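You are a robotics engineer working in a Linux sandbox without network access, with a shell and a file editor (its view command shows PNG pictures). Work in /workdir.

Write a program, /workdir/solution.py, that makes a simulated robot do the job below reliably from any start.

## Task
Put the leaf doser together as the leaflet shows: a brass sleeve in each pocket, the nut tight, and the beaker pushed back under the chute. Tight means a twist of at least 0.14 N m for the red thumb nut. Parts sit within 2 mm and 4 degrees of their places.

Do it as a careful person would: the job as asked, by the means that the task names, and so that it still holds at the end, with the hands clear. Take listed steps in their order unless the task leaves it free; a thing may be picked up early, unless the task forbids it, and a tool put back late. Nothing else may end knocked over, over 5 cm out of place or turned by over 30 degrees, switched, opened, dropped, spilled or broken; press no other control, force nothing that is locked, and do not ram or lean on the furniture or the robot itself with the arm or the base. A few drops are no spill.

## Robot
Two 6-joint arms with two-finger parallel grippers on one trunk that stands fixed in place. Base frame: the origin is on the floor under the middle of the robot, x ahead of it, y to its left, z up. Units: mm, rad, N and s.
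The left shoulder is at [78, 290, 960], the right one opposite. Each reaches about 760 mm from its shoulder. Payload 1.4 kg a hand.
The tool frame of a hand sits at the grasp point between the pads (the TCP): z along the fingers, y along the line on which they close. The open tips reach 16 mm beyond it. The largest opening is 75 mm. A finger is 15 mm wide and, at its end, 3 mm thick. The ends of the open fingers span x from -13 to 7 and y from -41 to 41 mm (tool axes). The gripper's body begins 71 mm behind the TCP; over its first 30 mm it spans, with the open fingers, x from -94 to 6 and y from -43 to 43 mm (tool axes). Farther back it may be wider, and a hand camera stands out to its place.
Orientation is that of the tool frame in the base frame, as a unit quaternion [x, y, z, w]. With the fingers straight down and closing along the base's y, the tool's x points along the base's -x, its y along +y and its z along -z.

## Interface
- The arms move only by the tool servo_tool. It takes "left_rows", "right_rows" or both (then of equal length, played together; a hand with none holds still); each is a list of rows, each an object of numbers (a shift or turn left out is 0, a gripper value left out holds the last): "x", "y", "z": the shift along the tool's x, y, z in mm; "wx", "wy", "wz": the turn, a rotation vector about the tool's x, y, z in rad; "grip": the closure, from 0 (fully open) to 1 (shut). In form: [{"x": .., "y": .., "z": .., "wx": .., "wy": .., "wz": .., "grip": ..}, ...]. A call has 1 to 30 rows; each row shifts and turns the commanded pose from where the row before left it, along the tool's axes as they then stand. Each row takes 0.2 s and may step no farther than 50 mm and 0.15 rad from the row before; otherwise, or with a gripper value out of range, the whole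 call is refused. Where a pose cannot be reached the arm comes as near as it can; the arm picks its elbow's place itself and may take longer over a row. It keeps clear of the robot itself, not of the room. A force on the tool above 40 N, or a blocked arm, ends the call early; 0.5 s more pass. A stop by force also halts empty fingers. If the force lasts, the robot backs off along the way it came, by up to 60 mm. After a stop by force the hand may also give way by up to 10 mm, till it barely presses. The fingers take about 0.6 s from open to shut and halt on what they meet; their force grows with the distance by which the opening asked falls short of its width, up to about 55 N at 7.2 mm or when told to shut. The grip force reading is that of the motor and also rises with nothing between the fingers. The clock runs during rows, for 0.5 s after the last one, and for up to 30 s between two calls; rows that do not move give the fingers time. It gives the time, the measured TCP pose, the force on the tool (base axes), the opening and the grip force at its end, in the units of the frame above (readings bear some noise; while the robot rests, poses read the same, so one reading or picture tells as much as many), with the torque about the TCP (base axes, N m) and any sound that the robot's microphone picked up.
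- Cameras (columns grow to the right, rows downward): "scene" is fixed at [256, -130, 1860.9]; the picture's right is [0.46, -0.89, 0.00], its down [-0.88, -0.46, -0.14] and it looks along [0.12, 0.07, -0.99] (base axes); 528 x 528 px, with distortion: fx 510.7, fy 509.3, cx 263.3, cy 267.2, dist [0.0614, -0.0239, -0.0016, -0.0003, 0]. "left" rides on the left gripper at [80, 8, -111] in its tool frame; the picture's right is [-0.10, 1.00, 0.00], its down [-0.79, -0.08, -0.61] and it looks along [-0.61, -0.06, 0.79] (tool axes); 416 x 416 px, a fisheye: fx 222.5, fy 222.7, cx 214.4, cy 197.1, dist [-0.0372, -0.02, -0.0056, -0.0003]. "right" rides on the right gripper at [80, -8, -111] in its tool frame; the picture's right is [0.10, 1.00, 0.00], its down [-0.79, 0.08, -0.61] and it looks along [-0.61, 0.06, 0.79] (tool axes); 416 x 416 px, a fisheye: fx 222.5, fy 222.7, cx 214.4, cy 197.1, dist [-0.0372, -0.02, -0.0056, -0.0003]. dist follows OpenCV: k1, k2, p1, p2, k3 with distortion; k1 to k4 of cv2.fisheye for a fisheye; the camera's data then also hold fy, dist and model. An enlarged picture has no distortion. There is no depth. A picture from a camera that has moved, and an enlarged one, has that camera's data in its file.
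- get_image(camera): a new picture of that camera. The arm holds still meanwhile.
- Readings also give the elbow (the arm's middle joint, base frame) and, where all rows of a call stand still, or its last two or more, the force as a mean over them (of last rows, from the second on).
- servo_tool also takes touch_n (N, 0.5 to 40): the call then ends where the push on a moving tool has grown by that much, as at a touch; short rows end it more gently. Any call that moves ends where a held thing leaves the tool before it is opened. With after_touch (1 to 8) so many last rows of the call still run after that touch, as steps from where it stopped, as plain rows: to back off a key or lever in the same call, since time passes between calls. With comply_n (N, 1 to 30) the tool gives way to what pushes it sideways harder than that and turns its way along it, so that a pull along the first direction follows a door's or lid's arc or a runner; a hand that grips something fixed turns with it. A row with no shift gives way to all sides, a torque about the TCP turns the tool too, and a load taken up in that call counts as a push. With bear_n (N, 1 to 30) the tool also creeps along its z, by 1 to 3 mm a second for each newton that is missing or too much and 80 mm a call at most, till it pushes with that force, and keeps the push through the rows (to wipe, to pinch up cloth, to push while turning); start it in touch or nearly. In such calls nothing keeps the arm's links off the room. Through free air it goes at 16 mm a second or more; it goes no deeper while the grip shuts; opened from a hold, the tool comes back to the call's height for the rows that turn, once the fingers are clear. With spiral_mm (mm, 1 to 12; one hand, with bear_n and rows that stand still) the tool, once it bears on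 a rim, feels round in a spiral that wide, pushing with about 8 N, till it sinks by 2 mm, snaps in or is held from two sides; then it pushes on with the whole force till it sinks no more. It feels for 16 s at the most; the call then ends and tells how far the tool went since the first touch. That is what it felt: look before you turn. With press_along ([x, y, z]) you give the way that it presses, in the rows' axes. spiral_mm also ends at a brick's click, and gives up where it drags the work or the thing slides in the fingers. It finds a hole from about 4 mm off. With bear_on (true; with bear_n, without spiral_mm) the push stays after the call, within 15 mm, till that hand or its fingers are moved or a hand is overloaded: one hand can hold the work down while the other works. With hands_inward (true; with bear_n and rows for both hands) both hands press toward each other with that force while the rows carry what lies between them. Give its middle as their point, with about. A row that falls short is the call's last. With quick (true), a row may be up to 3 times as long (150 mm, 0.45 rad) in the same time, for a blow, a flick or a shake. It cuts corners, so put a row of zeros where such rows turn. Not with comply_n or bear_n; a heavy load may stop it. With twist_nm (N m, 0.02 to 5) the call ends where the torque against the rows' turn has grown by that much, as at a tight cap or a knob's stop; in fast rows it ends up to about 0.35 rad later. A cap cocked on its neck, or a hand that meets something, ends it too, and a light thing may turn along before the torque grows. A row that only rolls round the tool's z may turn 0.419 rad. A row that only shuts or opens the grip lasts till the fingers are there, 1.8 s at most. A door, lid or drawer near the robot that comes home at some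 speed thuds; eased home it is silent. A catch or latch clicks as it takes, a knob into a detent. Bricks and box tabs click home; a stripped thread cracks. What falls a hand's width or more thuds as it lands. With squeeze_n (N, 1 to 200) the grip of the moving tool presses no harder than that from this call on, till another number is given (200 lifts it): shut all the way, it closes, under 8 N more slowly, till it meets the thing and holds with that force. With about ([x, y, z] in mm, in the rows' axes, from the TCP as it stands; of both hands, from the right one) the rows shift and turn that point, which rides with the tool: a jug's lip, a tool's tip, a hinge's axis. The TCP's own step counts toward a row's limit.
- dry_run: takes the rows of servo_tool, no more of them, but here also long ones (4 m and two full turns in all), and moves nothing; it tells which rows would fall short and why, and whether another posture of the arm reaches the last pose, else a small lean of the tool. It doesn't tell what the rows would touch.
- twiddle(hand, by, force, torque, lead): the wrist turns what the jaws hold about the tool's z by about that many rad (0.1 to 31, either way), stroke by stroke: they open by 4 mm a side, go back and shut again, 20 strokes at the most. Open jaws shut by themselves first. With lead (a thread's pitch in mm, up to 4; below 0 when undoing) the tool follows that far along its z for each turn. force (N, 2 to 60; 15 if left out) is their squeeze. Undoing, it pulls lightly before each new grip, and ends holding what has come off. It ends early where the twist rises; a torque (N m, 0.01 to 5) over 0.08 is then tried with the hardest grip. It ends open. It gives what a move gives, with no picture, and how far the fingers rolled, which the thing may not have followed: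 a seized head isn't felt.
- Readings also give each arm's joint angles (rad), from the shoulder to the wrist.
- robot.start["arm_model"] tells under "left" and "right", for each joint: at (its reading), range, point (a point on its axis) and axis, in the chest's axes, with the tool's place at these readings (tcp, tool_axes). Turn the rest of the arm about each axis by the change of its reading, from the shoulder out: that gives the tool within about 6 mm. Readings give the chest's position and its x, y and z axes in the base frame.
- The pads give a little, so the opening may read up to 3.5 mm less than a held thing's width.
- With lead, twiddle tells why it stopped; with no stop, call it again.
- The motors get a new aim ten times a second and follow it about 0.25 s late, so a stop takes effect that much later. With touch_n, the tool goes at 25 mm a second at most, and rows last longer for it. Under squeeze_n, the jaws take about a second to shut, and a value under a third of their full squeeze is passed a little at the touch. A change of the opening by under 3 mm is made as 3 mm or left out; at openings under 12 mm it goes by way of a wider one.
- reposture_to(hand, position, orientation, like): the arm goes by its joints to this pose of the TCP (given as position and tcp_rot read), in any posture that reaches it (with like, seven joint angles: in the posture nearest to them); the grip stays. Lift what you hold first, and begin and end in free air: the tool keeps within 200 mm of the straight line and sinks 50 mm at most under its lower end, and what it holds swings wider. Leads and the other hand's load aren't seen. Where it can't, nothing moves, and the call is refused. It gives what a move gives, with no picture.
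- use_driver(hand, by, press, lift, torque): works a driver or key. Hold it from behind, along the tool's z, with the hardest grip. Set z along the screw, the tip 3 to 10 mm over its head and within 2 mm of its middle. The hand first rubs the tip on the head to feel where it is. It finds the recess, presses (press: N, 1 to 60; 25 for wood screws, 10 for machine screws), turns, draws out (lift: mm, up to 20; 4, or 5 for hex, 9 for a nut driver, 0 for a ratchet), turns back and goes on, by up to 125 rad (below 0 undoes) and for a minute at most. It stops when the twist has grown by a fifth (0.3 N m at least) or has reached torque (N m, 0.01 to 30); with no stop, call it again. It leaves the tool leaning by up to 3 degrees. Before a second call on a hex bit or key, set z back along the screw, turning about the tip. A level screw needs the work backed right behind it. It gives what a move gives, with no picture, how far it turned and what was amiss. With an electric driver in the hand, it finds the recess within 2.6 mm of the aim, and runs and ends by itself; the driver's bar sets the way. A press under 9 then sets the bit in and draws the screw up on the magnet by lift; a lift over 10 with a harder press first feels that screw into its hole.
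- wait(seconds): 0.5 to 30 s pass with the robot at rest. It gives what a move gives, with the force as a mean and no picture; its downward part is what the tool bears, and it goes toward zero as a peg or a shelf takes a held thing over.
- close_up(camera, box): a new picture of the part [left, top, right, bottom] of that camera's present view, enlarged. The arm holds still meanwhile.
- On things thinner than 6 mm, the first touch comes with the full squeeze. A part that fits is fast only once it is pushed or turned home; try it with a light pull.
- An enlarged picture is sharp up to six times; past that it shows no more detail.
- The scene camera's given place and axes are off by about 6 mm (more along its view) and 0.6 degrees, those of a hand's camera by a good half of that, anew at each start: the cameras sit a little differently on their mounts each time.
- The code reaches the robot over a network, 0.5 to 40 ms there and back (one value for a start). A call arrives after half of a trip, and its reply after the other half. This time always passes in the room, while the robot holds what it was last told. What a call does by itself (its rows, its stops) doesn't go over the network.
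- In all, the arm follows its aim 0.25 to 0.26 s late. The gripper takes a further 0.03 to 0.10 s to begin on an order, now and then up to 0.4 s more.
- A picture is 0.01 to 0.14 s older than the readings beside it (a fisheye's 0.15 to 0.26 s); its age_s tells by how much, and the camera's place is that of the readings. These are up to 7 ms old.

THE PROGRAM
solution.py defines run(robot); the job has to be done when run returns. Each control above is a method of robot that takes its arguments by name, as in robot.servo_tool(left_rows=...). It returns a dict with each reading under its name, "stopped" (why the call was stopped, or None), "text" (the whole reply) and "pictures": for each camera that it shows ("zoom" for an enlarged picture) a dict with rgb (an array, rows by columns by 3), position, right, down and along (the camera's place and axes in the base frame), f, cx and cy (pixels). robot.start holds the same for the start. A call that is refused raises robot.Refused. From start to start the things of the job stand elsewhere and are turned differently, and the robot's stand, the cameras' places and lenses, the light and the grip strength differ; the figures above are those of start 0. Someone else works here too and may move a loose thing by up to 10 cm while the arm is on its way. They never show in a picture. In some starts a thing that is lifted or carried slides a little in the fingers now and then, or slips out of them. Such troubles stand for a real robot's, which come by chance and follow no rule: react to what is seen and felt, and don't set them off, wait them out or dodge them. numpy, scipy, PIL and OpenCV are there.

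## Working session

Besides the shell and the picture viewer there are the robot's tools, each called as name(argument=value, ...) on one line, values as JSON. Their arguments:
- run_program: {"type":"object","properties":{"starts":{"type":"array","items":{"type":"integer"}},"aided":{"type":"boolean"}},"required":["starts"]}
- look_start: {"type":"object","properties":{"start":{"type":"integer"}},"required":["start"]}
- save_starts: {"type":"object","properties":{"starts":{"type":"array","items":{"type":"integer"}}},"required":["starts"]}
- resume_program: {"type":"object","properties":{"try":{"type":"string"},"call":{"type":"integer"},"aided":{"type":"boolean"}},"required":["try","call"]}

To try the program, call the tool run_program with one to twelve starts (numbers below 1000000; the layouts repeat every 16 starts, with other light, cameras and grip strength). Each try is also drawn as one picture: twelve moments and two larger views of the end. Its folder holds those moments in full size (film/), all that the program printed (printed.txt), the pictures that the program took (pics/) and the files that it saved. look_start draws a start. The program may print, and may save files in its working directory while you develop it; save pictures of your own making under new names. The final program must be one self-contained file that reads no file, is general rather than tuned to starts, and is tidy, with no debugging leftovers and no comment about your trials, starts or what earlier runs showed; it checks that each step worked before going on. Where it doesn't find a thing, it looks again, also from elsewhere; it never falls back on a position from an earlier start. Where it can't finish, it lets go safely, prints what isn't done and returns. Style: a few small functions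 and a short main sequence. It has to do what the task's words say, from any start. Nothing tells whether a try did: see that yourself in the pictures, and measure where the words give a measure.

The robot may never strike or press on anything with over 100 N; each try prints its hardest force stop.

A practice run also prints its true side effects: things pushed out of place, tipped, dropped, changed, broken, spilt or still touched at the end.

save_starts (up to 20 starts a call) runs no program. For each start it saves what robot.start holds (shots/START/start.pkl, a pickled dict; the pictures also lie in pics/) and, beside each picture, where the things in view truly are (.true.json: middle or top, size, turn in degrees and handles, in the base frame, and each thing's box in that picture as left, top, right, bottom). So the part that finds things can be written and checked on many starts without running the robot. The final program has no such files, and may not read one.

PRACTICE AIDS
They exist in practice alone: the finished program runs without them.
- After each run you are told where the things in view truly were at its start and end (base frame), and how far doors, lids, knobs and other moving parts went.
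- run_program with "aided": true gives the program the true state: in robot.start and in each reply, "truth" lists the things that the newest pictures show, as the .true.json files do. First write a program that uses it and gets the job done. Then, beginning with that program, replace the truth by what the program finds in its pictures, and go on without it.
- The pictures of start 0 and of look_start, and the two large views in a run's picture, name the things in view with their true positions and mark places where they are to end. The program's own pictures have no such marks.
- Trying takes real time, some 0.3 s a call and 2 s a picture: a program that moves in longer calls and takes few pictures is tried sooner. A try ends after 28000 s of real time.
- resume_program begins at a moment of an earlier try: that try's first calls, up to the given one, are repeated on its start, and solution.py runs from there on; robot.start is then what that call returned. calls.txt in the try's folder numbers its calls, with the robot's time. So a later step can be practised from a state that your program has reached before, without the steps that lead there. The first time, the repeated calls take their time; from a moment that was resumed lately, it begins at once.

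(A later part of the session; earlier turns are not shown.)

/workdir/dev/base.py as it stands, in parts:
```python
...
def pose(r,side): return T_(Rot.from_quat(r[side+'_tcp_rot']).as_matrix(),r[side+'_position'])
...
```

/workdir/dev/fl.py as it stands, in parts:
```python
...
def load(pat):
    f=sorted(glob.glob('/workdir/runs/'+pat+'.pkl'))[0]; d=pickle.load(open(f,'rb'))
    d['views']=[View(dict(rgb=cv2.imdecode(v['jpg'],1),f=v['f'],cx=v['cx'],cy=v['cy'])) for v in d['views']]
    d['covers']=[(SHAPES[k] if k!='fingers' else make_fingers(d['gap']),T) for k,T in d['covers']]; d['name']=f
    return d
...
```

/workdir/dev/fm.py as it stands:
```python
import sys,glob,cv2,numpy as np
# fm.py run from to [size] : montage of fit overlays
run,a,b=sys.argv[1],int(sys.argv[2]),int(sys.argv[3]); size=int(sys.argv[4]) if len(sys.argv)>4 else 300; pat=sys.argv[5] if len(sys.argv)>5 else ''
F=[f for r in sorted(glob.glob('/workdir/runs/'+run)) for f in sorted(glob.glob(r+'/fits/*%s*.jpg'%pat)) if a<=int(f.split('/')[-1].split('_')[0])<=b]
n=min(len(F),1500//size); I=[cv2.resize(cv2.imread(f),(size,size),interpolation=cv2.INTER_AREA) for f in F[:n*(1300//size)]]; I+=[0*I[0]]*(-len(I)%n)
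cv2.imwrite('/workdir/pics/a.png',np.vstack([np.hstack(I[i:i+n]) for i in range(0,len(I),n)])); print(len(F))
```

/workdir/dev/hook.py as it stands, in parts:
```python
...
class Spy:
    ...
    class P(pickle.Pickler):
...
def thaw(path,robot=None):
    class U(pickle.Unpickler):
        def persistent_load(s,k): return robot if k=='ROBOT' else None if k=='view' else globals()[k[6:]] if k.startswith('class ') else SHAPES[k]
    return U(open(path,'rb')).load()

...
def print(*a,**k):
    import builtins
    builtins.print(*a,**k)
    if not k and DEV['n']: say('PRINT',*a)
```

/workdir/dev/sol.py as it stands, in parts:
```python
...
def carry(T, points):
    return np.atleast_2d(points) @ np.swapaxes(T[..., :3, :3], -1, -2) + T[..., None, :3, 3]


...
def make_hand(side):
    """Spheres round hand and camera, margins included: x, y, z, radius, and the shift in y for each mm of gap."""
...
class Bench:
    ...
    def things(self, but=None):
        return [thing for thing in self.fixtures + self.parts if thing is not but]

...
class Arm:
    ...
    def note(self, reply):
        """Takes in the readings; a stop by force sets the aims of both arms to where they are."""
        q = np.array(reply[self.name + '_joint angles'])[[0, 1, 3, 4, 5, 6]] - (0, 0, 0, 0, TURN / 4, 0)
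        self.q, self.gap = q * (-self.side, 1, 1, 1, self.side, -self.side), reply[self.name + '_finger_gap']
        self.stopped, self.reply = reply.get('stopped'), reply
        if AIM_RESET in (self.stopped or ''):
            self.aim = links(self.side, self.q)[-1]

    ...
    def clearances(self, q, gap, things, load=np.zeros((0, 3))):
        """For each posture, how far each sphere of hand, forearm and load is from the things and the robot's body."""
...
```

```bash
cd /workdir; export OMP_NUM_THREADS=1; cat > dev/near.py <<'E'
# near.py RUN STATE side call... : nearest spheres of the model at those calls
import sys; a=sys.argv[1:]
exec(open('/workdir/dev/sol.py').read()); exec(open('/workdir/dev/hook.py').read())
cell,done=thaw('/workdir/runs/%s/state%s.pkl'%(a[0],a[1])); L={n:r for n,_,_,r in pickle.load(open('/workdir/runs/%s/log.pkl'%a[0],'rb'))}
arm=cell.arms[a[2]=='r']; arm.hand=make_hand(arm.side); arm.radii=np.r_[arm.hand[:,3],[48]*3]; B=cell.bench; print('bench',B.pose[:3,3])
for c in map(int,a[3:]):
    arm.note(L[c]); T=arm.tool; print(c,'q',arm.q.round(2).tolist(),'tcp',(inv(B.pose)@T)[:3,3],'z axis',T[:3,2].round(2).tolist(),'gap',arm.gap)
    for t in B.things():
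        r=arm.clearances(arm.q[None],arm.gap*np.ones(1),[t])[0]; k=r.argmin()
        if r[k]<22: print('    ',t.kind,'%.1f'%r[k],arm.hand[k] if k<len(arm.hand) else 'forearm %d'%(k-len(arm.hand)))
E
ls runs/030_start49/state*; python3 dev/near.py 030_start49 494 r 504 509 518 560 565 573; ls runs/030_start49/film
```

```text
runs/030_start49/state0.pkl
runs/030_start49/state120.pkl
runs/030_start49/state141.pkl
runs/030_start49/state168.pkl
runs/030_start49/state247.pkl
runs/030_start49/state269.pkl
runs/030_start49/state291.pkl
runs/030_start49/state37.pkl
runs/030_start49/state452.pkl
runs/030_start49/state475.pkl
runs/030_start49/state494.pkl
runs/030_start49/state58.pkl
runs/030_start49/state581.pkl
runs/030_start49/state80.pkl
runs/030_start49/state99.pkl
bench [469.5  28.5 740. ]
504 q [0.94, 0.64, 1.76, 0.26, -0.51, 0.81] tcp [-95.3  -1.5  71.3] z axis [0.63, 0.02, -0.77] gap 41.4
     stand 15.4 [-38.    1.5 -22.    2.5   0.5]
     chute 21.9 [-38.    1.5 -22.    2.5   0.5]
     wheel 17.7 [-48.9   2.1 -34.5   3.3   0.5]
     cover 16.8 [-53.7   2.4 -43.6   3.9   0.5]
509 q [0.94, 0.65, 1.76, 0.22, -0.55, 0.82] tcp [-86.4  -2.3  72. ] z axis [0.67, -0.0, -0.74] gap 41.4
     stand 8.7 [-33.6   1.2 -17.    2.1   0.5]
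     chute 15.5 [-33.6   1.2 -17.    2.1   0.5]
     wheel 11.5 [-48.9   2.1 -34.5   3.3   0.5]
     sleeve 20.7 [-48.9   2.1 -34.5   3.3   0.5]
     sleeve 21.7 [-48.9  -2.1 -34.5   3.3  -0.5]
     cover 10.7 [-53.7   2.4 -43.6   3.9   0.5]
518 q [0.93, 0.65, 1.74, 0.23, -0.56, 0.82] tcp [-83.8  -1.2  74.6] z axis [0.67, -0.0, -0.74] gap 41.4
     stand 7.2 [-29.2   0.9 -12.    1.8   0.5]
     chute 14.1 [-33.6   1.2 -17.    2.1   0.5]
     wheel 9.8 [-48.9   2.1 -34.5   3.3   0.5]
     sleeve 18.4 [-48.9   2.1 -34.5   3.3   0.5]
     sleeve 19.6 [-48.9  -2.1 -34.5   3.3  -0.5]
     cover 8.9 [-53.7   2.4 -43.6   3.9   0.5]
560 q [0.98, 0.52, 1.94, -0.05, -0.67, 0.54] tcp [-83.1  -6.7 112.6] z axis [0.81, 0.07, -0.58] gap 40.7
     stand 7.0 [-5.  -0.  14.3  1.  -0.5]
     chute 14.5 [-5.   0.  14.3  1.   0.5]
     wheel 10.5 [-5.  -0.  14.3  1.  -0.5]
     sleeve 17.3 [-7.2 -0.  12.   1.  -0.5]
     cover 12.4 [-24.9  -0.6  -7.    1.5  -0.5]
565 q [0.95, 0.66, 1.99, -0.25, -0.57, 0.57] tcp [-83.2  -4.5  48.9] z axis [0.77, 0.12, -0.62] gap 40.7
     stand 12.6 [-42.3  -1.7 -27.    2.8  -0.5]
     chute 21.8 [-46.7  -2.  -32.    3.1  -0.5]
     wheel 17.8 [-48.9  -2.1 -34.5   3.3  -0.5]
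     cover 18.1 [-86.   0. -79.  13.   0.]
573 q [1.02, 0.81, 1.97, -0.43, -0.86, 0.57] tcp [-79.5  -6.2  28.4] z axis [0.89, -0.02, -0.45] gap 16.2
     stand 2.6 [ 5.6  3.1 15.7  1.   0.5]
     board 14.4 [ 5.6  3.1 15.7  1.   0.5]
00_0s.png
01_73s.png
02_122s.png
03_157s.png
04_252s.png
05_365s.png
06_541s.png
07_769s.png
08_1056s.png
09_1236s.png
10_1452s.png
11_1651s.png
```

```bash
cd /workdir; awk '$1>=502 && $1<=513 || $1>=558 && $1<=566' runs/030_start49/log.txt | grep fit | cut -c1-130; python3 dev/fm.py 030_start49 502 510 400
```

```text
502   fit r held beaker 0.54 [-0.2  2.6  1.2 -0.7 -0.6  0.5] sd [3.7 1.2 2.5 1.7 4.6 1.7] -> [0.3 0.1 0.1 0.2 0.2 1.7]
506   fit r held beaker 0.60 [-0.3  0.3  0.1  0.1 -0.1  0. ] sd [3.7 1.2 2.5 1.7 4.6 1.7] -> [0.3 0.1 0.1 0.2 0.2 1.7]
506   fit r stand 0.48 [ 5.  -5.3 -1.6 -0.3 -0.1 -0.8] sd [3.2 3.9 3.7 0.8 0.6 0.7] -> [0.4 0.2 0.2 0.1 0.2 0.2]
508   fit r held beaker 0.62 [-0.  0.  0.  0. -0.  0.] sd [3.6 1.2 2.5 1.7 4.6 1.7] -> [0.4 0.1 0.1 0.3 0.3 1.7]
508   fit r stand 0.61 [-0.7 -1.2 -1.3 -0.3  0.3  0.1] sd [0.8 0.8 0.8 0.2 0.2 0.2] -> [0.4 0.2 0.2 0.1 0.1 0.2]
510   fit r held beaker 0.60 [-0.1  0.   0.  -0.  -0.   0. ] sd [3.6 1.2 2.5 1.7 4.6 1.7] -> [0.3 0.1 0.1 0.3 0.2 1.7]
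510   fit r stand 0.59 [ 0.2  0.5 -0.4  0.   0.2  0. ] sd [0.7 0.9 0.8 0.2 0.2 0.2] -> [0.4 0.2 0.2 0.1 0.1 0.2]
513   fit r held beaker 0.62 [ 0.  -0.   0.  -0.1 -0.1 -0. ] sd [3.6 1.2 2.5 1.7 4.6 1.7] -> [0.3 0.1 0.1 0.2 0.2 1.7]
513   fit r stand 0.59 [ 0.4 -0.9 -0.6 -0.1  0.1 -0. ] sd [1.  1.2 1.1 0.3 0.2 0.2] -> [0.4 0.2 0.2 0.1 0.1 0.2]
558   fit r held beaker 0.65 [-1.4  2.7  1.8 -0.3  0.3  0.1] sd [3.7 1.2 2.5 1.7 4.6 1.7] -> [0.2 0.1 0.1 0.2 0.2 1.7]
562   fit r held beaker 0.69 [-1.2  0.   0.3 -0.   1.   0. ] sd [3.6 1.2 2.5 1.7 4.6 1.7] -> [0.4 0.1 0.1 0.3 0.3 1.7]
562   fit r stand 0.46 [-5.1  1.6 -7.2  0.7  0.7 -0.2] sd [2.5 3.7 2.9 0.6 0.4 0.5] -> [0.4 0.2 0.2 0.1 0.2 0.2]
564   fit r held beaker 0.68 [-0.1 -0.   0.  -0.2  0.  -0. ] sd [3.6 1.2 2.5 1.7 4.6 1.7] -> [0.3 0.1 0.1 0.2 0.2 1.7]
564   fit r stand 0.35 [ 1.8  1.1  3.4  0.2 -0.6 -0. ] sd [0.9 1.1 1.2 0.2 0.2 0.2] -> [0.6 0.3 0.2 0.1 0.1 0.2]
566   fit r held beaker 0.60 [-0.1 -0.  -0.1 -0.   0.   0. ] sd [3.6 1.2 2.5 1.7 4.6 1.7] -> [0.3 0.1 0.1 0.2 0.2 1.7]
566   fit r stand 0.26 [-0.1 -0.3 -0.2 -0.  -0.  -0. ] sd [0.8 0.9 0.9 0.2 0.2 0.2] -> [0.6 0.3 0.2 0.1 0.1 0.2]
7
```

View /workdir/pics/a.png

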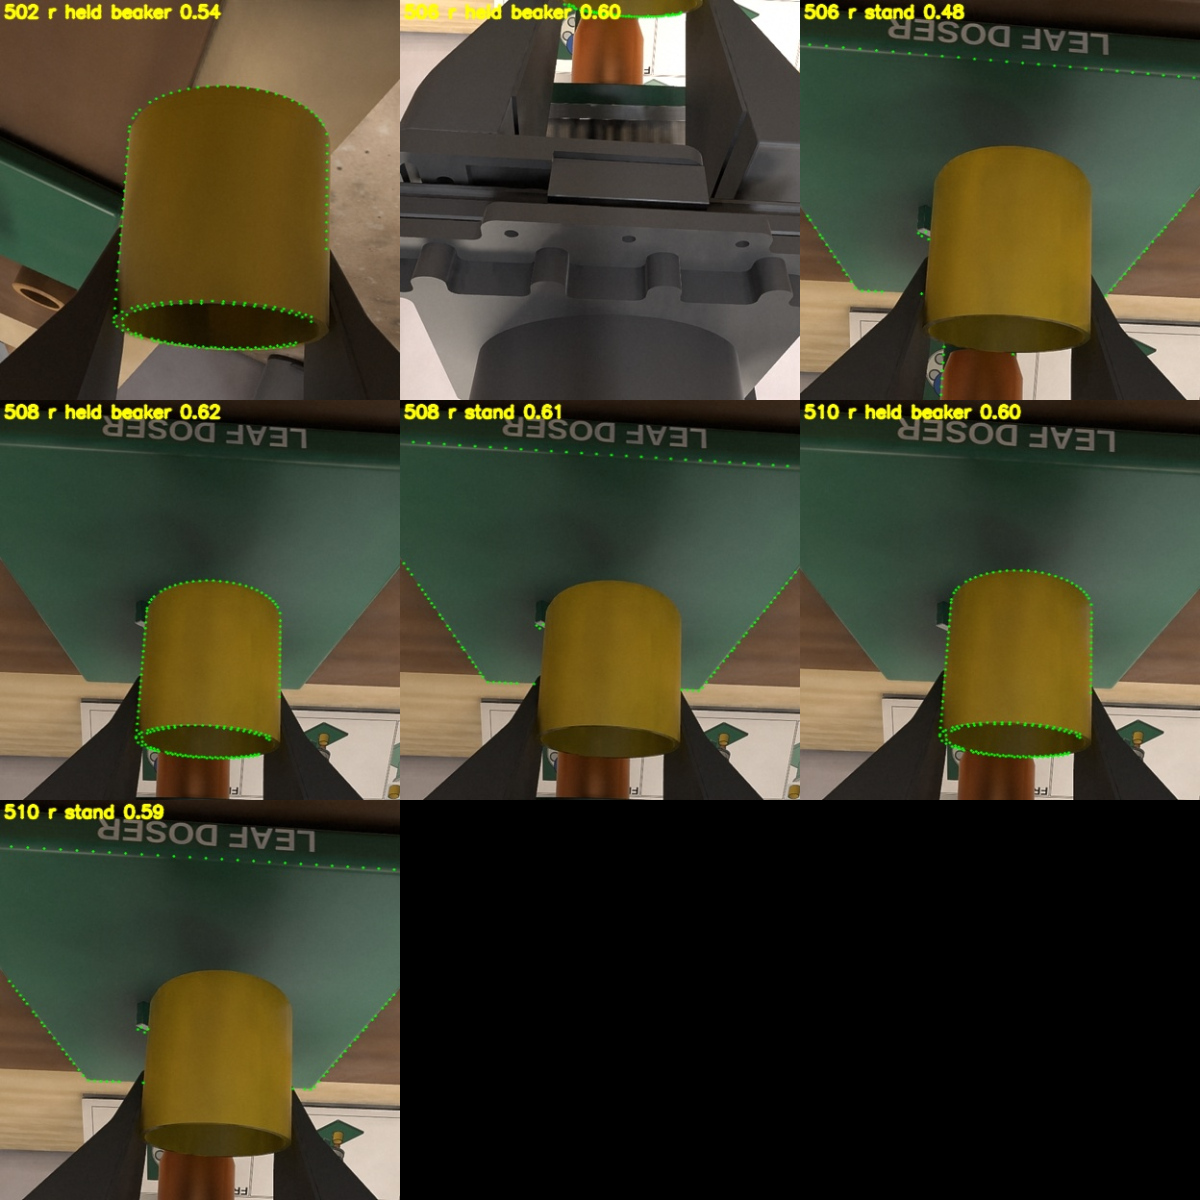

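```bash
cd /workdir; export OMP_NUM_THREADS=1; cat > dev/los.py <<'E'
# los.py RUN STATE side call... : line of action of the contact in tool and bench frames
import sys; a=sys.argv[1:]
exec(open('/workdir/dev/sol.py').read()); exec(open('/workdir/dev/hook.py').read())
cell,done=thaw('/workdir/runs/%s/state%s.pkl'%(a[0],a[1])); L={n:r for n,_,_,r in pickle.load(open('/workdir/runs/%s/log.pkl'%a[0],'rb'))}
arm=cell.arms[a[2]=='r']; B=cell.bench
for c in map(int,a[3:]):
    arm.note(L[c]); T=arm.tool; F=np.array(L[c][arm.name+'_contact_force']); M=np.array(L[c][arm.name+'_torque'])*1000
    r=np.cross(F,M)/(F@F); u=F/norm(F); R=T[:3,:3].T
    print(c,'F',F,'M',M,'tool: point',R@r,'dir',(R@u).round(2).tolist(),'bench pts',*[carry(inv(B.pose),T[:3,3]+r+t*u)[0] for t in (0,60)])
E
python3 dev/los.py 030_start49 494 r 509 512 515 518 521 524 527 560 573
```

```text
509 F [-6.8 -3.7 11.1] M [  70. -840. -120.] tool: point [-61.4   2.3  11.6] dir [-0.19, -0.27, -0.95] bench pts [-33.1  -2.7 104.6] [-63.3 -19.  153.8]
512 F [-10.8  -5.8  13.3] M [  330. -1090.  -150.] tool: point [-62.6  10.7  -0.4] dir [-0.05, -0.32, -0.95] bench pts [-40.5   5.6 112.6] [-76.4 -13.5 156.7]
515 F [-10.4  -5.   14. ] M [  230. -1120.  -110.] tool: point [-62.4   8.8   4.2] dir [-0.1, -0.28, -0.96] bench pts [-35.8   4.2 112.1] [-70.2 -12.2 158.4]
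518 F [-11.4  -5.7  16.3] M [  300. -1240.  -130.] tool: point [-60.7  10.5   5.6] dir [-0.14, -0.27, -0.95] bench pts [-34.8   6.6 111.6] [-68.   -9.8 158.9]
521 F [-12.4  -6.1  16.9] M [  400. -1400.  -110.] tool: point [-65.3  13.6   2.6] dir [-0.1, -0.29, -0.95] bench pts [-35.5   8.9 111.7] [-69.6  -7.7 158.1]
524 F [-15.7  -7.5  19.4] M [  510. -1550.   -80.] tool: point [-60.9  14.5  -1. ] dir [-0.05, -0.3, -0.95] bench pts [-38.8   9.4 115.7] [-75.   -7.7 160.3]
527 F [-14.8  -6.9  18.6] M [  480. -1560.  -160.] tool: point [-65.   12.6   0.3] dir [-0.06, -0.3, -0.95] bench pts [-36.    7.6 113. ] [-72.   -9.  158.1]
560 F [-15.6  -6.3  20.2] M [-380. -280. -370.] tool: point [ -6.4 -20.9   6.4] dir [-0.26, -0.21, -0.94] bench pts [-71.6 -26.2 115.5] [-107.3  -40.4  161.6]
573 F [-12.6  -4.9   5. ] M [ 110.  -70. -120.] tool: point [-7.8 -5.2  1. ] dir [0.12, -0.35, -0.93] bench pts [-75.  -10.9  35.2] [-127.5  -31.1   56. ]
```

View /workdir/runs/030_start49/film/10_1452s.png

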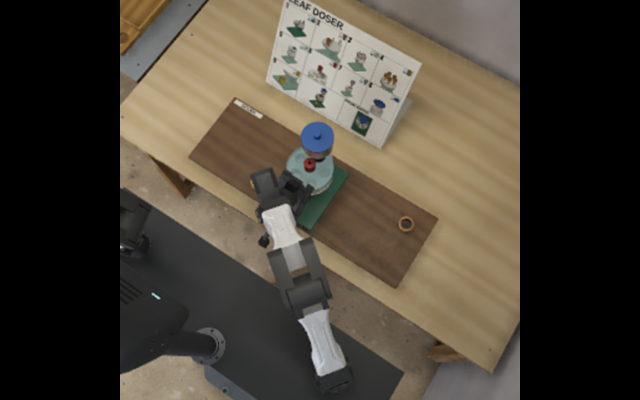

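```bash
cd /workdir; export OMP_NUM_THREADS=1; cat > /tmp/c.py <<'E'
import glob,pickle,sys
exec(open('/workdir/dev/sol.py').read()); np.set_printoptions(precision=1,suppress=True,linewidth=200)
for run,lo,hi in (('030_start49',504,566),('030_start57',456,463),('030_start59',460,468)):
  L={n:r for n,_,_,r in pickle.load(open('/workdir/runs/%s/log.pkl'%run,'rb'))}
  for f in sorted(glob.glob('runs/%s/fits/*_stand.pkl'%run)):
    n=int(f.split('/')[-1][:3])
    if not lo<=n<=hi or 522<n<560: continue
    d=pickle.load(open(f,'rb')); T=d['mount']@d['C']; g=d['gap']/2+2
    out=[]
    for r,z in ((62,154.4),(63,112)):
        a=np.linspace(2,4.3,400); P=carry(T,np.c_[r*np.cos(a),r*np.sin(a),0*a+z])
        out+=[P[abs(P[:,1]-y).argmin()][[0,2]] for y in (-g,0,g)]
    side='right' if d['side']<0 else 'left'
    print(run[4:],n,'F %.0f'%norm(L[n-1][side+'_contact_force']),'cover',*out[:3],'deck',*out[3:])
E
python3 /tmp/c.py
```

```text
Traceback (most recent call last):
  File "/tmp/c.py", line 14, in <module>
    print(run[4:],n,'F %.0f'%norm(L[n-1][side+'_contact_force']),'cover',*out[:3],'deck',*out[3:])
                                  ~~~~~~^^^^^^^^^^^^^^^^^^^^^^^
KeyError: 'right_contact_force'
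```

```bash
cd /workdir && wc -l src/*.py && cat src/a_geometry.py src/b_shapes.py
```

```text
  123 src/a_geometry.py
  243 src/b_shapes.py
  179 src/c_vision.py
  219 src/d_world.py
  248 src/e_arm.py
  119 src/f_plan.py
  109 src/g_cell.py
  212 src/h_job.py
   75 src/i_main.py
 1527 total
"""Puts the leaf doser together.

Things are found by fitting their outlines to pictures, grasps are planned
against a model of the bench, and the hand cameras guide every fit.
Lengths are in mm, angles in rad, poses are 4 x 4 matrices in the base frame.
"""
from contextlib import suppress
from functools import cached_property
from itertools import product

import cv2
import numpy as np
from numpy.linalg import inv, norm
from scipy.spatial import ConvexHull
from scipy.spatial.transform import Rotation

X, Y, Z = 0, 1, 2
TURN = 2 * np.pi


class Trouble(Exception):
    """A step did not work."""


# ---------------------------------------------------------------- geometry

def shift(x=0, y=0, z=0):
    T = np.tile(np.eye(4), np.broadcast(x, y, z).shape + (1, 1))
    T[..., X, 3], T[..., Y, 3], T[..., Z, 3] = x, y, z
    return T


def spin(axis, angle):
    i, j = (axis + 1) % 3, (axis + 2) % 3
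    T = np.tile(np.eye(4), np.shape(angle) + (1, 1))
    T[..., i, i] = T[..., j, j] = np.cos(angle)
    T[..., i, j], T[..., j, i] = -np.sin(angle), np.sin(angle)
    return T


def step(six):
    """The pose made of a shift and a rotation vector."""
    T = shift(*six[:3])
    T[:3, :3] = Rotation.from_rotvec(six[3:]).as_matrix()
    return T


def between(A, B):
    """The step from pose A to pose B, in the axes of A."""
    T = inv(A) @ B
    return np.r_[T[:3, 3], Rotation.from_matrix(T[:3, :3]).as_rotvec()]


def carry(T, points):
    return np.atleast_2d(points) @ np.swapaxes(T[..., :3, :3], -1, -2) + T[..., None, :3, 3]


def angles(count):
    return np.arange(count) * TURN / count


def tilt(T):
    return np.arccos(np.clip(T[Z, Z], -1, 1))


def swing(a, b):
    """The smallest rotation that turns direction a into direction b."""
    axis = np.cross(a, b)
    return step(np.r_[0, 0, 0, axis * np.arctan2(norm(axis), np.dot(a, b)) / (norm(axis) + 1e-12)])


def spread(*sigmas):
    return np.diag(np.square(sigmas, dtype=float))


# -------------------------------------------------------------- kinematics

SIDES = {'left': 1, 'right': -1}
LIMITS = np.array([[-2.58, -1.535, 0.4, -1.535, -1.535, -2.059], [2.58, 2.059, 3.054, 1.535, 1.535, 2.059]])
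AXES = (Z, Y, Y, Y, Z, X)
UPPER, FORE, CRANK, WRIST = 264., 245., 60., 74.1
TOOL = spin(Y, TURN / 4) @ shift(44, 0, 166.3)


def links(side, q):
    """The frames of the six joints and of the tool."""
    offsets = (shift(60, 300 * side, 960), shift(20), shift(z=UPPER) @ spin(Y, -TURN / 4),
               shift(FORE, 0, CRANK), shift(WRIST), np.eye(4))
    frames = [np.eye(4)]
    for offset, axis, angle in zip(offsets, AXES, np.moveaxis(q, -1, 0)):
        frames.append(frames[-1] @ offset @ spin(axis, angle))
    return frames[1:] + [frames[-1] @ TOOL]


def solve(side, T):
    """The joint angles for tool poses; NaN where the arm is too short."""
    W = shift(-60, -300 * side, -960) @ T @ inv(TOOL)
    q0 = np.arctan2(W[..., Y, 3], W[..., X, 3])
    W = spin(Z, -q0) @ W
    bend = np.arctan2(-W[..., Z, X], W[..., X, X])
    out, up = W[..., X, 3] - 20 - WRIST * np.cos(bend), W[..., Z, 3] + WRIST * np.sin(bend)
    fore = np.hypot(FORE, CRANK)
    cosine = (out ** 2 + up ** 2 - UPPER ** 2 - fore ** 2) / (2 * UPPER * fore)
    elbow = np.arccos(np.where(abs(cosine) < 1, cosine, np.nan))
    q1 = np.arctan2(out, up) - np.arctan2(fore * np.sin(elbow), UPPER + fore * cosine)
    q2 = elbow + np.arctan2(CRANK, FORE)
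    return np.stack([q0, q1, q2, bend - q1 - q2 + TURN / 4, np.arcsin(np.clip(W[..., Y, X], -1, 1)),
                     np.arctan2(-W[..., Y, Z], W[..., Y, Y])], -1)


def slack(q):
    """How far the joints are from their limits; the elbow's way to a straight arm counts little."""
    return np.nan_to_num(np.minimum((q - LIMITS[0]) / (1, 1, 3, 1, 1, 1), LIMITS[1] - q), nan=-1).min(-1)


def weight_torques(side, q):
    """About what the arm's own weight puts on each joint, in N m."""
    frames = links(side, q)
    at = [frame[..., :3, 3] for frame in frames]
    masses = ((1, 1.3, (at[1] + at[2]) / 2), (2, 1.0, (at[2] + at[3]) / 2), (3, 0.45, (at[3] + at[4]) / 2),
              (5, 1.0, (at[4] + at[6]) / 2))
    return np.stack([sum(mass * (np.cross(centre - at[j], (0, 0, -9.81e-3)) * frames[j][..., :3, axis]).sum(-1)
                         for link, mass, centre in masses if link >= j) for j, axis in enumerate(AXES)], -1)
# ------------------------------------------------------------------ shapes

class Shape:
    """A rigid thing of turned walls and convex blocks: what shows of it, what it hides, how near it is."""

    def __init__(self, spacing=1.5):
        self.spacing = spacing
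        self.points, self.tangents, self.skin = np.zeros((0, 3)), np.zeros((0, 3)), np.zeros((0, 3))
        self.walls, self.holes, self.blocks, self.solids = [], [], [], []

    @cached_property
    def middle(self):
        return (self.points.min(0) + self.points.max(0)) / 2

    @cached_property
    def radius(self):
        return norm(self.points - self.middle, axis=1).max()

    def curve(self, points, tangents):
        self.points, self.tangents = np.vstack([self.points, points]), np.vstack([self.tangents, tangents])
        return self

    def ring(self, r, z, at=(0, 0), arc=(0, TURN)):
        a = np.linspace(*arc, int(r * (arc[1] - arc[0]) / self.spacing) + 6, endpoint=False)
        return self.curve(np.c_[at[X] + r * np.cos(a), at[Y] + r * np.sin(a), 0 * a + z],
                          np.c_[-np.sin(a), np.cos(a), 0 * a])

    def line(self, *corners):
        for a, b in zip(corners, corners[1:]):
            self.curve(*self.straight(np.array(a, float), np.array(b, float)))
        return self

    def straight(self, a, b):
        count = int(norm(b - a) / self.spacing) + 1
        return a + np.outer((np.arange(count) + .5) / count, b - a), np.tile((b - a) / norm(b - a), (count, 1))

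    def wall(self, a, b, at=(0, 0)):
        """The surface of revolution between two (r, z) corners, with points strewn over it."""
        k = np.arange(int((a[0] + b[0]) * norm(np.subtract(a, b)) / (8 * self.spacing ** 2)))
        r, z = (a + np.outer((k + .5) / max(len(k), 1), np.subtract(b, a))).T
        self.skin = np.vstack([self.skin, np.c_[at[X] + r * np.cos(2.4 * k), at[Y] + r * np.sin(2.4 * k), z]])
        self.walls += [(*at, *a, *b)] if a[0] or b[0] else []

    def lathe(self, profile, at=(0, 0), smooth=()):
        """A turned body from its closed (r, z) profile; the corners listed as smooth show no edge."""
        for a, b in zip(profile, profile[1:] + profile[:1]):
            self.wall(a, b, at)
        for i, (r, z) in enumerate(profile):
            if r and i not in smooth:
                self.ring(r, z, at)
        return self.solid(profile, at)

    def solid(self, profile, at=(0, 0)):
        corners = np.array(profile + [(-r, z) for r, z in profile[::-1]])
        low, size = corners[:, 1].min(), np.ptp(corners, axis=0) + 20
        inside = np.zeros((int(size[1] * 2), int(size[0] * 2)), np.uint8)
        for half in np.split(corners, 2):
            cv2.fillPoly(inside, [np.round((half + (size[0] // 2, 10 - low)) * 2).astype(np.int32)], 1)
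        depth, gap = (cv2.distanceTransform(mask, cv2.DIST_L2, 0) / 2 for mask in (inside, 1 - inside))
        self.solids.append((np.array([*at, low - 10]), (gap - depth)[:, int(size[0] // 2) * 2:]))
        return self

    def bore(self, profile, at):
        self.holes.append((*at, *profile[-1]))
        self.holes.append((*at, *profile[0]))
        self.walls += [(*at, *a, *b) for a, b in zip(profile, profile[1:])]
        for r, z in profile:
            self.ring(r, z, at)
        return self

    def block(self, corners):
        self.blocks.append(np.unique(ConvexHull(corners).equations.round(6), axis=0))
        return self

    def box(self, xs, ys, zs, T=np.eye(4), posts=False):
        outline = [(xs[0], ys[0]), (xs[1], ys[0]), (xs[1], ys[1]), (xs[0], ys[1]), (xs[0], ys[0])]
        low, high = (carry(T, [(*corner, z) for corner in outline]) for z in zs)
        for corners in list(zip(low, high))[:4] if posts else [high]:
            self.line(*corners)
        return self.block(np.vstack([low, high]))

    def plate(self, r, zs):
        """A disc drawn out to an ear, with edges at the given heights."""
        a = np.arccos((r - 14) / PIN)
        c, s = np.cos(a), np.sin(a)
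        for z in zs:
            self.ring(r, z, arc=(a, TURN - a)).ring(14, z, (PIN, 0), (-a, a))
            for side in (1, -1):
                self.line((r * c, side * r * s, z), (PIN + 14 * c, side * 14 * s, z))
        low, high = zs[0], zs[-1]
        self.lathe([(0, low), (r, low), (r, high), (0, high)], smooth=(1, 2))
        ear = ((r - 8, 30), (PIN + 14 * c, 14 * s), (PIN + 14, 4))
        return self.block([(x, side * y, z) for x, y in ear for side in (1, -1) for z in (low, high)])

    def edges(self, eye):
        """Points and tangents of the edges and of the silhouette as seen from the eye."""
        found = [(self.points, self.tangents)]
        for x, y, r0, z0, r1, z1 in self.walls:
            if abs(z1 - z0) > 1.4:
                cosine = (r0 + (r1 - r0) * (eye[Z] - z0) / (z1 - z0)) / (np.hypot(eye[X] - x, eye[Y] - y) + 1e-9)
                for a in (np.arccos(cosine), -np.arccos(cosine)) if abs(cosine) < 1 else ():
                    a += np.arctan2(eye[Y] - y, eye[X] - x)
                    found.append(self.straight(*(np.array([x + r * np.cos(a), y + r * np.sin(a), z])
                                                 for r, z in ((r0, z0), (r1, z1)))))
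        return (np.vstack(column) for column in zip(*found))

    @np.errstate(all='ignore')
    def hides(self, points, eye):
        rays = (eye - points) / norm(eye - points, axis=1, keepdims=True)
        hidden = np.zeros(len(points), bool)
        for x, y, r0, z0, r1, z1 in self.walls:
            flat = points[:, :2] - (x, y)
            if z0 == z1:
                t = (z0 - points[:, Z]) / rays[:, Z]
                hit = flat + t[:, None] * rays[:, :2]
                r = np.hypot(*hit.T)
                face = (t > 0.3) & (r > min(r0, r1)) & (r < max(r0, r1))
                for hx, hy, hr, hz in self.holes:
                    face &= hz != z0 or np.hypot(*(hit + (x - hx, y - hy)).T) > hr
                hidden |= face
                continue
            slope = (r1 - r0) / (z1 - z0)
            r, rate = r0 + slope * (points[:, Z] - z0), slope * rays[:, Z]
            a, b = (rays[:, :2] ** 2).sum(1) - rate ** 2, (flat * rays[:, :2]).sum(1) - r * rate
            root = np.sqrt(b * b - a * ((flat ** 2).sum(1) - r * r))
            for t in ((root - b) / a, (-root - b) / a):
                z = points[:, Z] + t * rays[:, Z]
                hidden |= (t > 0.3) & (z > min(z0, z1)) & (z < max(z0, z1))
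        for planes in self.blocks:
            rate = rays @ planes[:, :3].T + 1e-12
            t = -(points @ planes[:, :3].T + planes[:, 3]) / rate
            hidden |= np.where(rate > 0, t, 1e9).min(1) > np.where(rate < 0, t, 0).max(1).clip(0) + 0.3
        return hidden

    def distance(self, points):
        nearest = np.full(points.shape[:-1], 1e3)
        for origin, grid in self.solids:
            r, z = np.hypot(points[..., X] - origin[X], points[..., Y] - origin[Y]), points[..., Z] - origin[Z]
            i, j = (2 * z).round().clip(0, len(grid) - 1), (2 * r).round().clip(0, grid.shape[1] - 1)
            beyond = np.hypot(z - i / 2, r - j / 2)
            nearest = np.minimum(nearest, grid[i.astype(int), j.astype(int)] + (beyond - 0.4).clip(0) * 0.9)
        for planes in self.blocks:
            nearest = np.minimum(nearest, (points @ planes[:, :3].T + planes[:, 3]).max(-1))
        return nearest


# Measures of the doser, from the point where its spindle's axis meets the board.
PIN, PITCH_CIRCLE, BASE_TOP, DECK_TOP, BOARD, BOARD_TOP = 73, 40, 14, 112, 10, 740
BASE_X, BASE_Y, BOARD_X, BOARD_Y = (-114.8, 89.8), (-74.8, 74.8), (-123, 117.5), (-360, 360)
TABLE_X, TABLE_Y = (-172.5, 620), (-670, 630)
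POCKETS = spin(Z, angles(5)) @ shift(PITCH_CIRCLE)
FINGER = np.array([(6.6, 14.7, -29.5), (6.3, 7.7, -12), (5.6, 3.1, 15.7), (5.6, 0, 15.7), (-5, 0, 14.3),
                   (-18.3, 0.2, 0.5), (-48.9, 2.15, -34.5), (6.9, 1.7, -29.5), (7, 30, -65), (7, 3, -65), (-65, 3, -65)])


def make_stand():
    stand = Shape(2).plate(63, (100, 107, DECK_TOP))
    stand.bore([(18.6, DECK_TOP), (18.6, 107), (14.8, 107), (14.8, 100)], (-PITCH_CIRCLE, 0))
    stand.lathe([(0, DECK_TOP), (6, DECK_TOP), (6, 153.5), (4.7, 155), (3.8, 155), (3.8, 165.5), (2.9, 167), (0, 167)],
                smooth=(2, 4, 5))
    stand.lathe([(0, DECK_TOP), (9, DECK_TOP), (9, 142.4), (5, 142.4), (5, 155), (2, 160), (0, 160)], (PIN, 0), (4,))
    stand.box(BASE_X, BASE_Y, (0, BASE_TOP - 2.2)).box((30.4, 65.6), (-17, 17), (BASE_TOP, 100), posts=True)
    for a in (-.87, 0, .87):
        stand.box((22.5, 26.5), (-10.5, 10.5), (BASE_TOP, 23.5), shift(-PITCH_CIRCLE) @ spin(Z, a))
    return stand


def make_rings():
    rings = Shape(2).lathe([(14.7, 0), (20.6, 0), (20.6, 16), (14.7, 16)], (-77.5, 135))
    return rings.lathe([(15.7, 0), (21.6, 0), (21.6, 20), (15.7, 20)], (47.5, -290))


def make_wheel():
    wheel = Shape().lathe([(6.45, 0), (59.7, 0), (59.7, 30), (12, 30), (12, 41), (11, 42), (6.45, 42)], smooth=(4,))
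    for pocket in POCKETS:
        wheel.bore([(15.45, 30), (15.45, 0)], pocket[:2, 3])
    return wheel


def make_cover():
    cover = Shape().plate(62, (0, 12)).bore([(12.5, 12), (12.5, 0)], (0, 0)).bore([(5.6, 12), (5.6, 0)], (PIN, 0))
    return cover.lathe([(16.6, 12), (20, 12), (20, 28), (16.6, 28)], (PITCH_CIRCLE, 0))


def make_leaflet():
    return Shape(6).box((-206, 206), (0, 304), (-3, 0), spin(Z, -TURN / 4) @ spin(X, 1.05)).block(
        [(x, y, z) for x, z in ((4, 0), (190, 0), (150, 255)) for y in (-206, 206)])


def make_fingers(gap):
    fingers = Shape(1)
    for side in (1, -1):
        corners = (FINGER + (0, gap / 2, 0)) * (1, side, 1)
        fingers.line(*corners[:7]).block(corners[1:8]).block(corners[[0, 1, 6, 7, 8, 9, 10]])
    return fingers


def make_hand(side):
    """Spheres round hand and camera, margins included: x, y, z, radius, and the shift in y for each mm of gap."""
    finger = Shape(7).line(*FINGER[[8, 0, 1, 2, 4, 5, 6, 10]]).line(*FINGER[[3, 7, 9]]).line(*FINGER[[0, 6]]).points
    spheres = [(x, way * y, z, 1 + max(0, -z / 15), way / 2) for x, y, z in [*finger, *FINGER] for way in (1, -1)]
    spheres += [(x, y, z, 13, 0) for x in (-86, -58, -30, -2) for y in (-35, 0, 35) for z in (-79, -95)]
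    spheres += [(-44, 0, z, 40, 0) for z in (-115, -140, -166)] + [(x, 0, -135, 18, 0) for x in (5, 30, 55)]
    return np.array(spheres + [(89, 8 * side, -123, 29, 0)])


def make_body():
    """The room that the robot keeps free round its trunk and shoulders."""
    body = Shape(50).box((-200, 157), (-520, 520), (0, 852)).box((-200, 80), (-130, 130), (850, 1500))
    for side in SIDES.values():
        body.solid([(0, 850), (70, 850), (70, 1015), (0, 1015)], (60, 300 * side))
    return body


def union(*shapes):
    whole = Shape(shapes[0].spacing)
    for shape in shapes:
        whole.curve(shape.points, shape.tangents)
        whole.walls, whole.holes = whole.walls + shape.walls, whole.holes + shape.holes
        whole.blocks, whole.solids = whole.blocks + shape.blocks, whole.solids + shape.solids
    return whole


SHAPES = {
    'stand': make_stand(),
    'board': Shape(6).box(BOARD_X, BOARD_Y, (-BOARD, 0)),
    'rings': make_rings(),
    'table': Shape(20).box(TABLE_X, TABLE_Y, (-BOARD - 30, -BOARD)),
    'wall': Shape(50).box((-600, 900), (-750, -655), (-100, 900), posts=True),
    'leaflet': make_leaflet(),
    'chute': Shape(1).lathe([(9.3, 0), (11.3, 0), (14.2, 8), (14.2, 34), (18, 34), (18, 39), (12.3, 39), (12.3, 8)],
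                            smooth=(2, 7)),
    'wheel': make_wheel(),
    'sleeve': Shape(1).lathe([(12.3, 0), (14, 0), (14.9, 2.5), (14.9, 27.5), (14, 30), (12.3, 30)], smooth=(2, 3)),
    'cover': make_cover(),
    'nut': Shape(1).lathe([(4, 0), (15, 0), (15, 3), (8.8, 3), (8.8, 19), (15.2, 19), (15.2, 31), (4, 32)]),
    'hopper': Shape(2).lathe([(12.5, 0), (14.4, 0), (15.7, 3), (15.7, 36.5), (40, 73), (40, 115), (38.4, 115),
                              (38.4, 73.5), (12.5, 37)], smooth=(2, 3, 4, 7, 8)),
    'lid': Shape().lathe([(0, 0), (34.4, 0), (36.7, 2.5), (36.7, 7.1), (41, 7.1), (41, 9.5), (40, 10.7), (9, 10.7),
                          (9, 26.2), (7.7, 28), (0, 28)], smooth=(2, 5, 8)),
    'beaker': Shape(1).lathe([(0, 0), (21.5, 0), (21.5, 42), (19.9, 42), (19.9, 2), (0, 2)]),
}
SHAPES['stand and board'] = union(SHAPES['stand'], SHAPES['board'], SHAPES['rings'])
```

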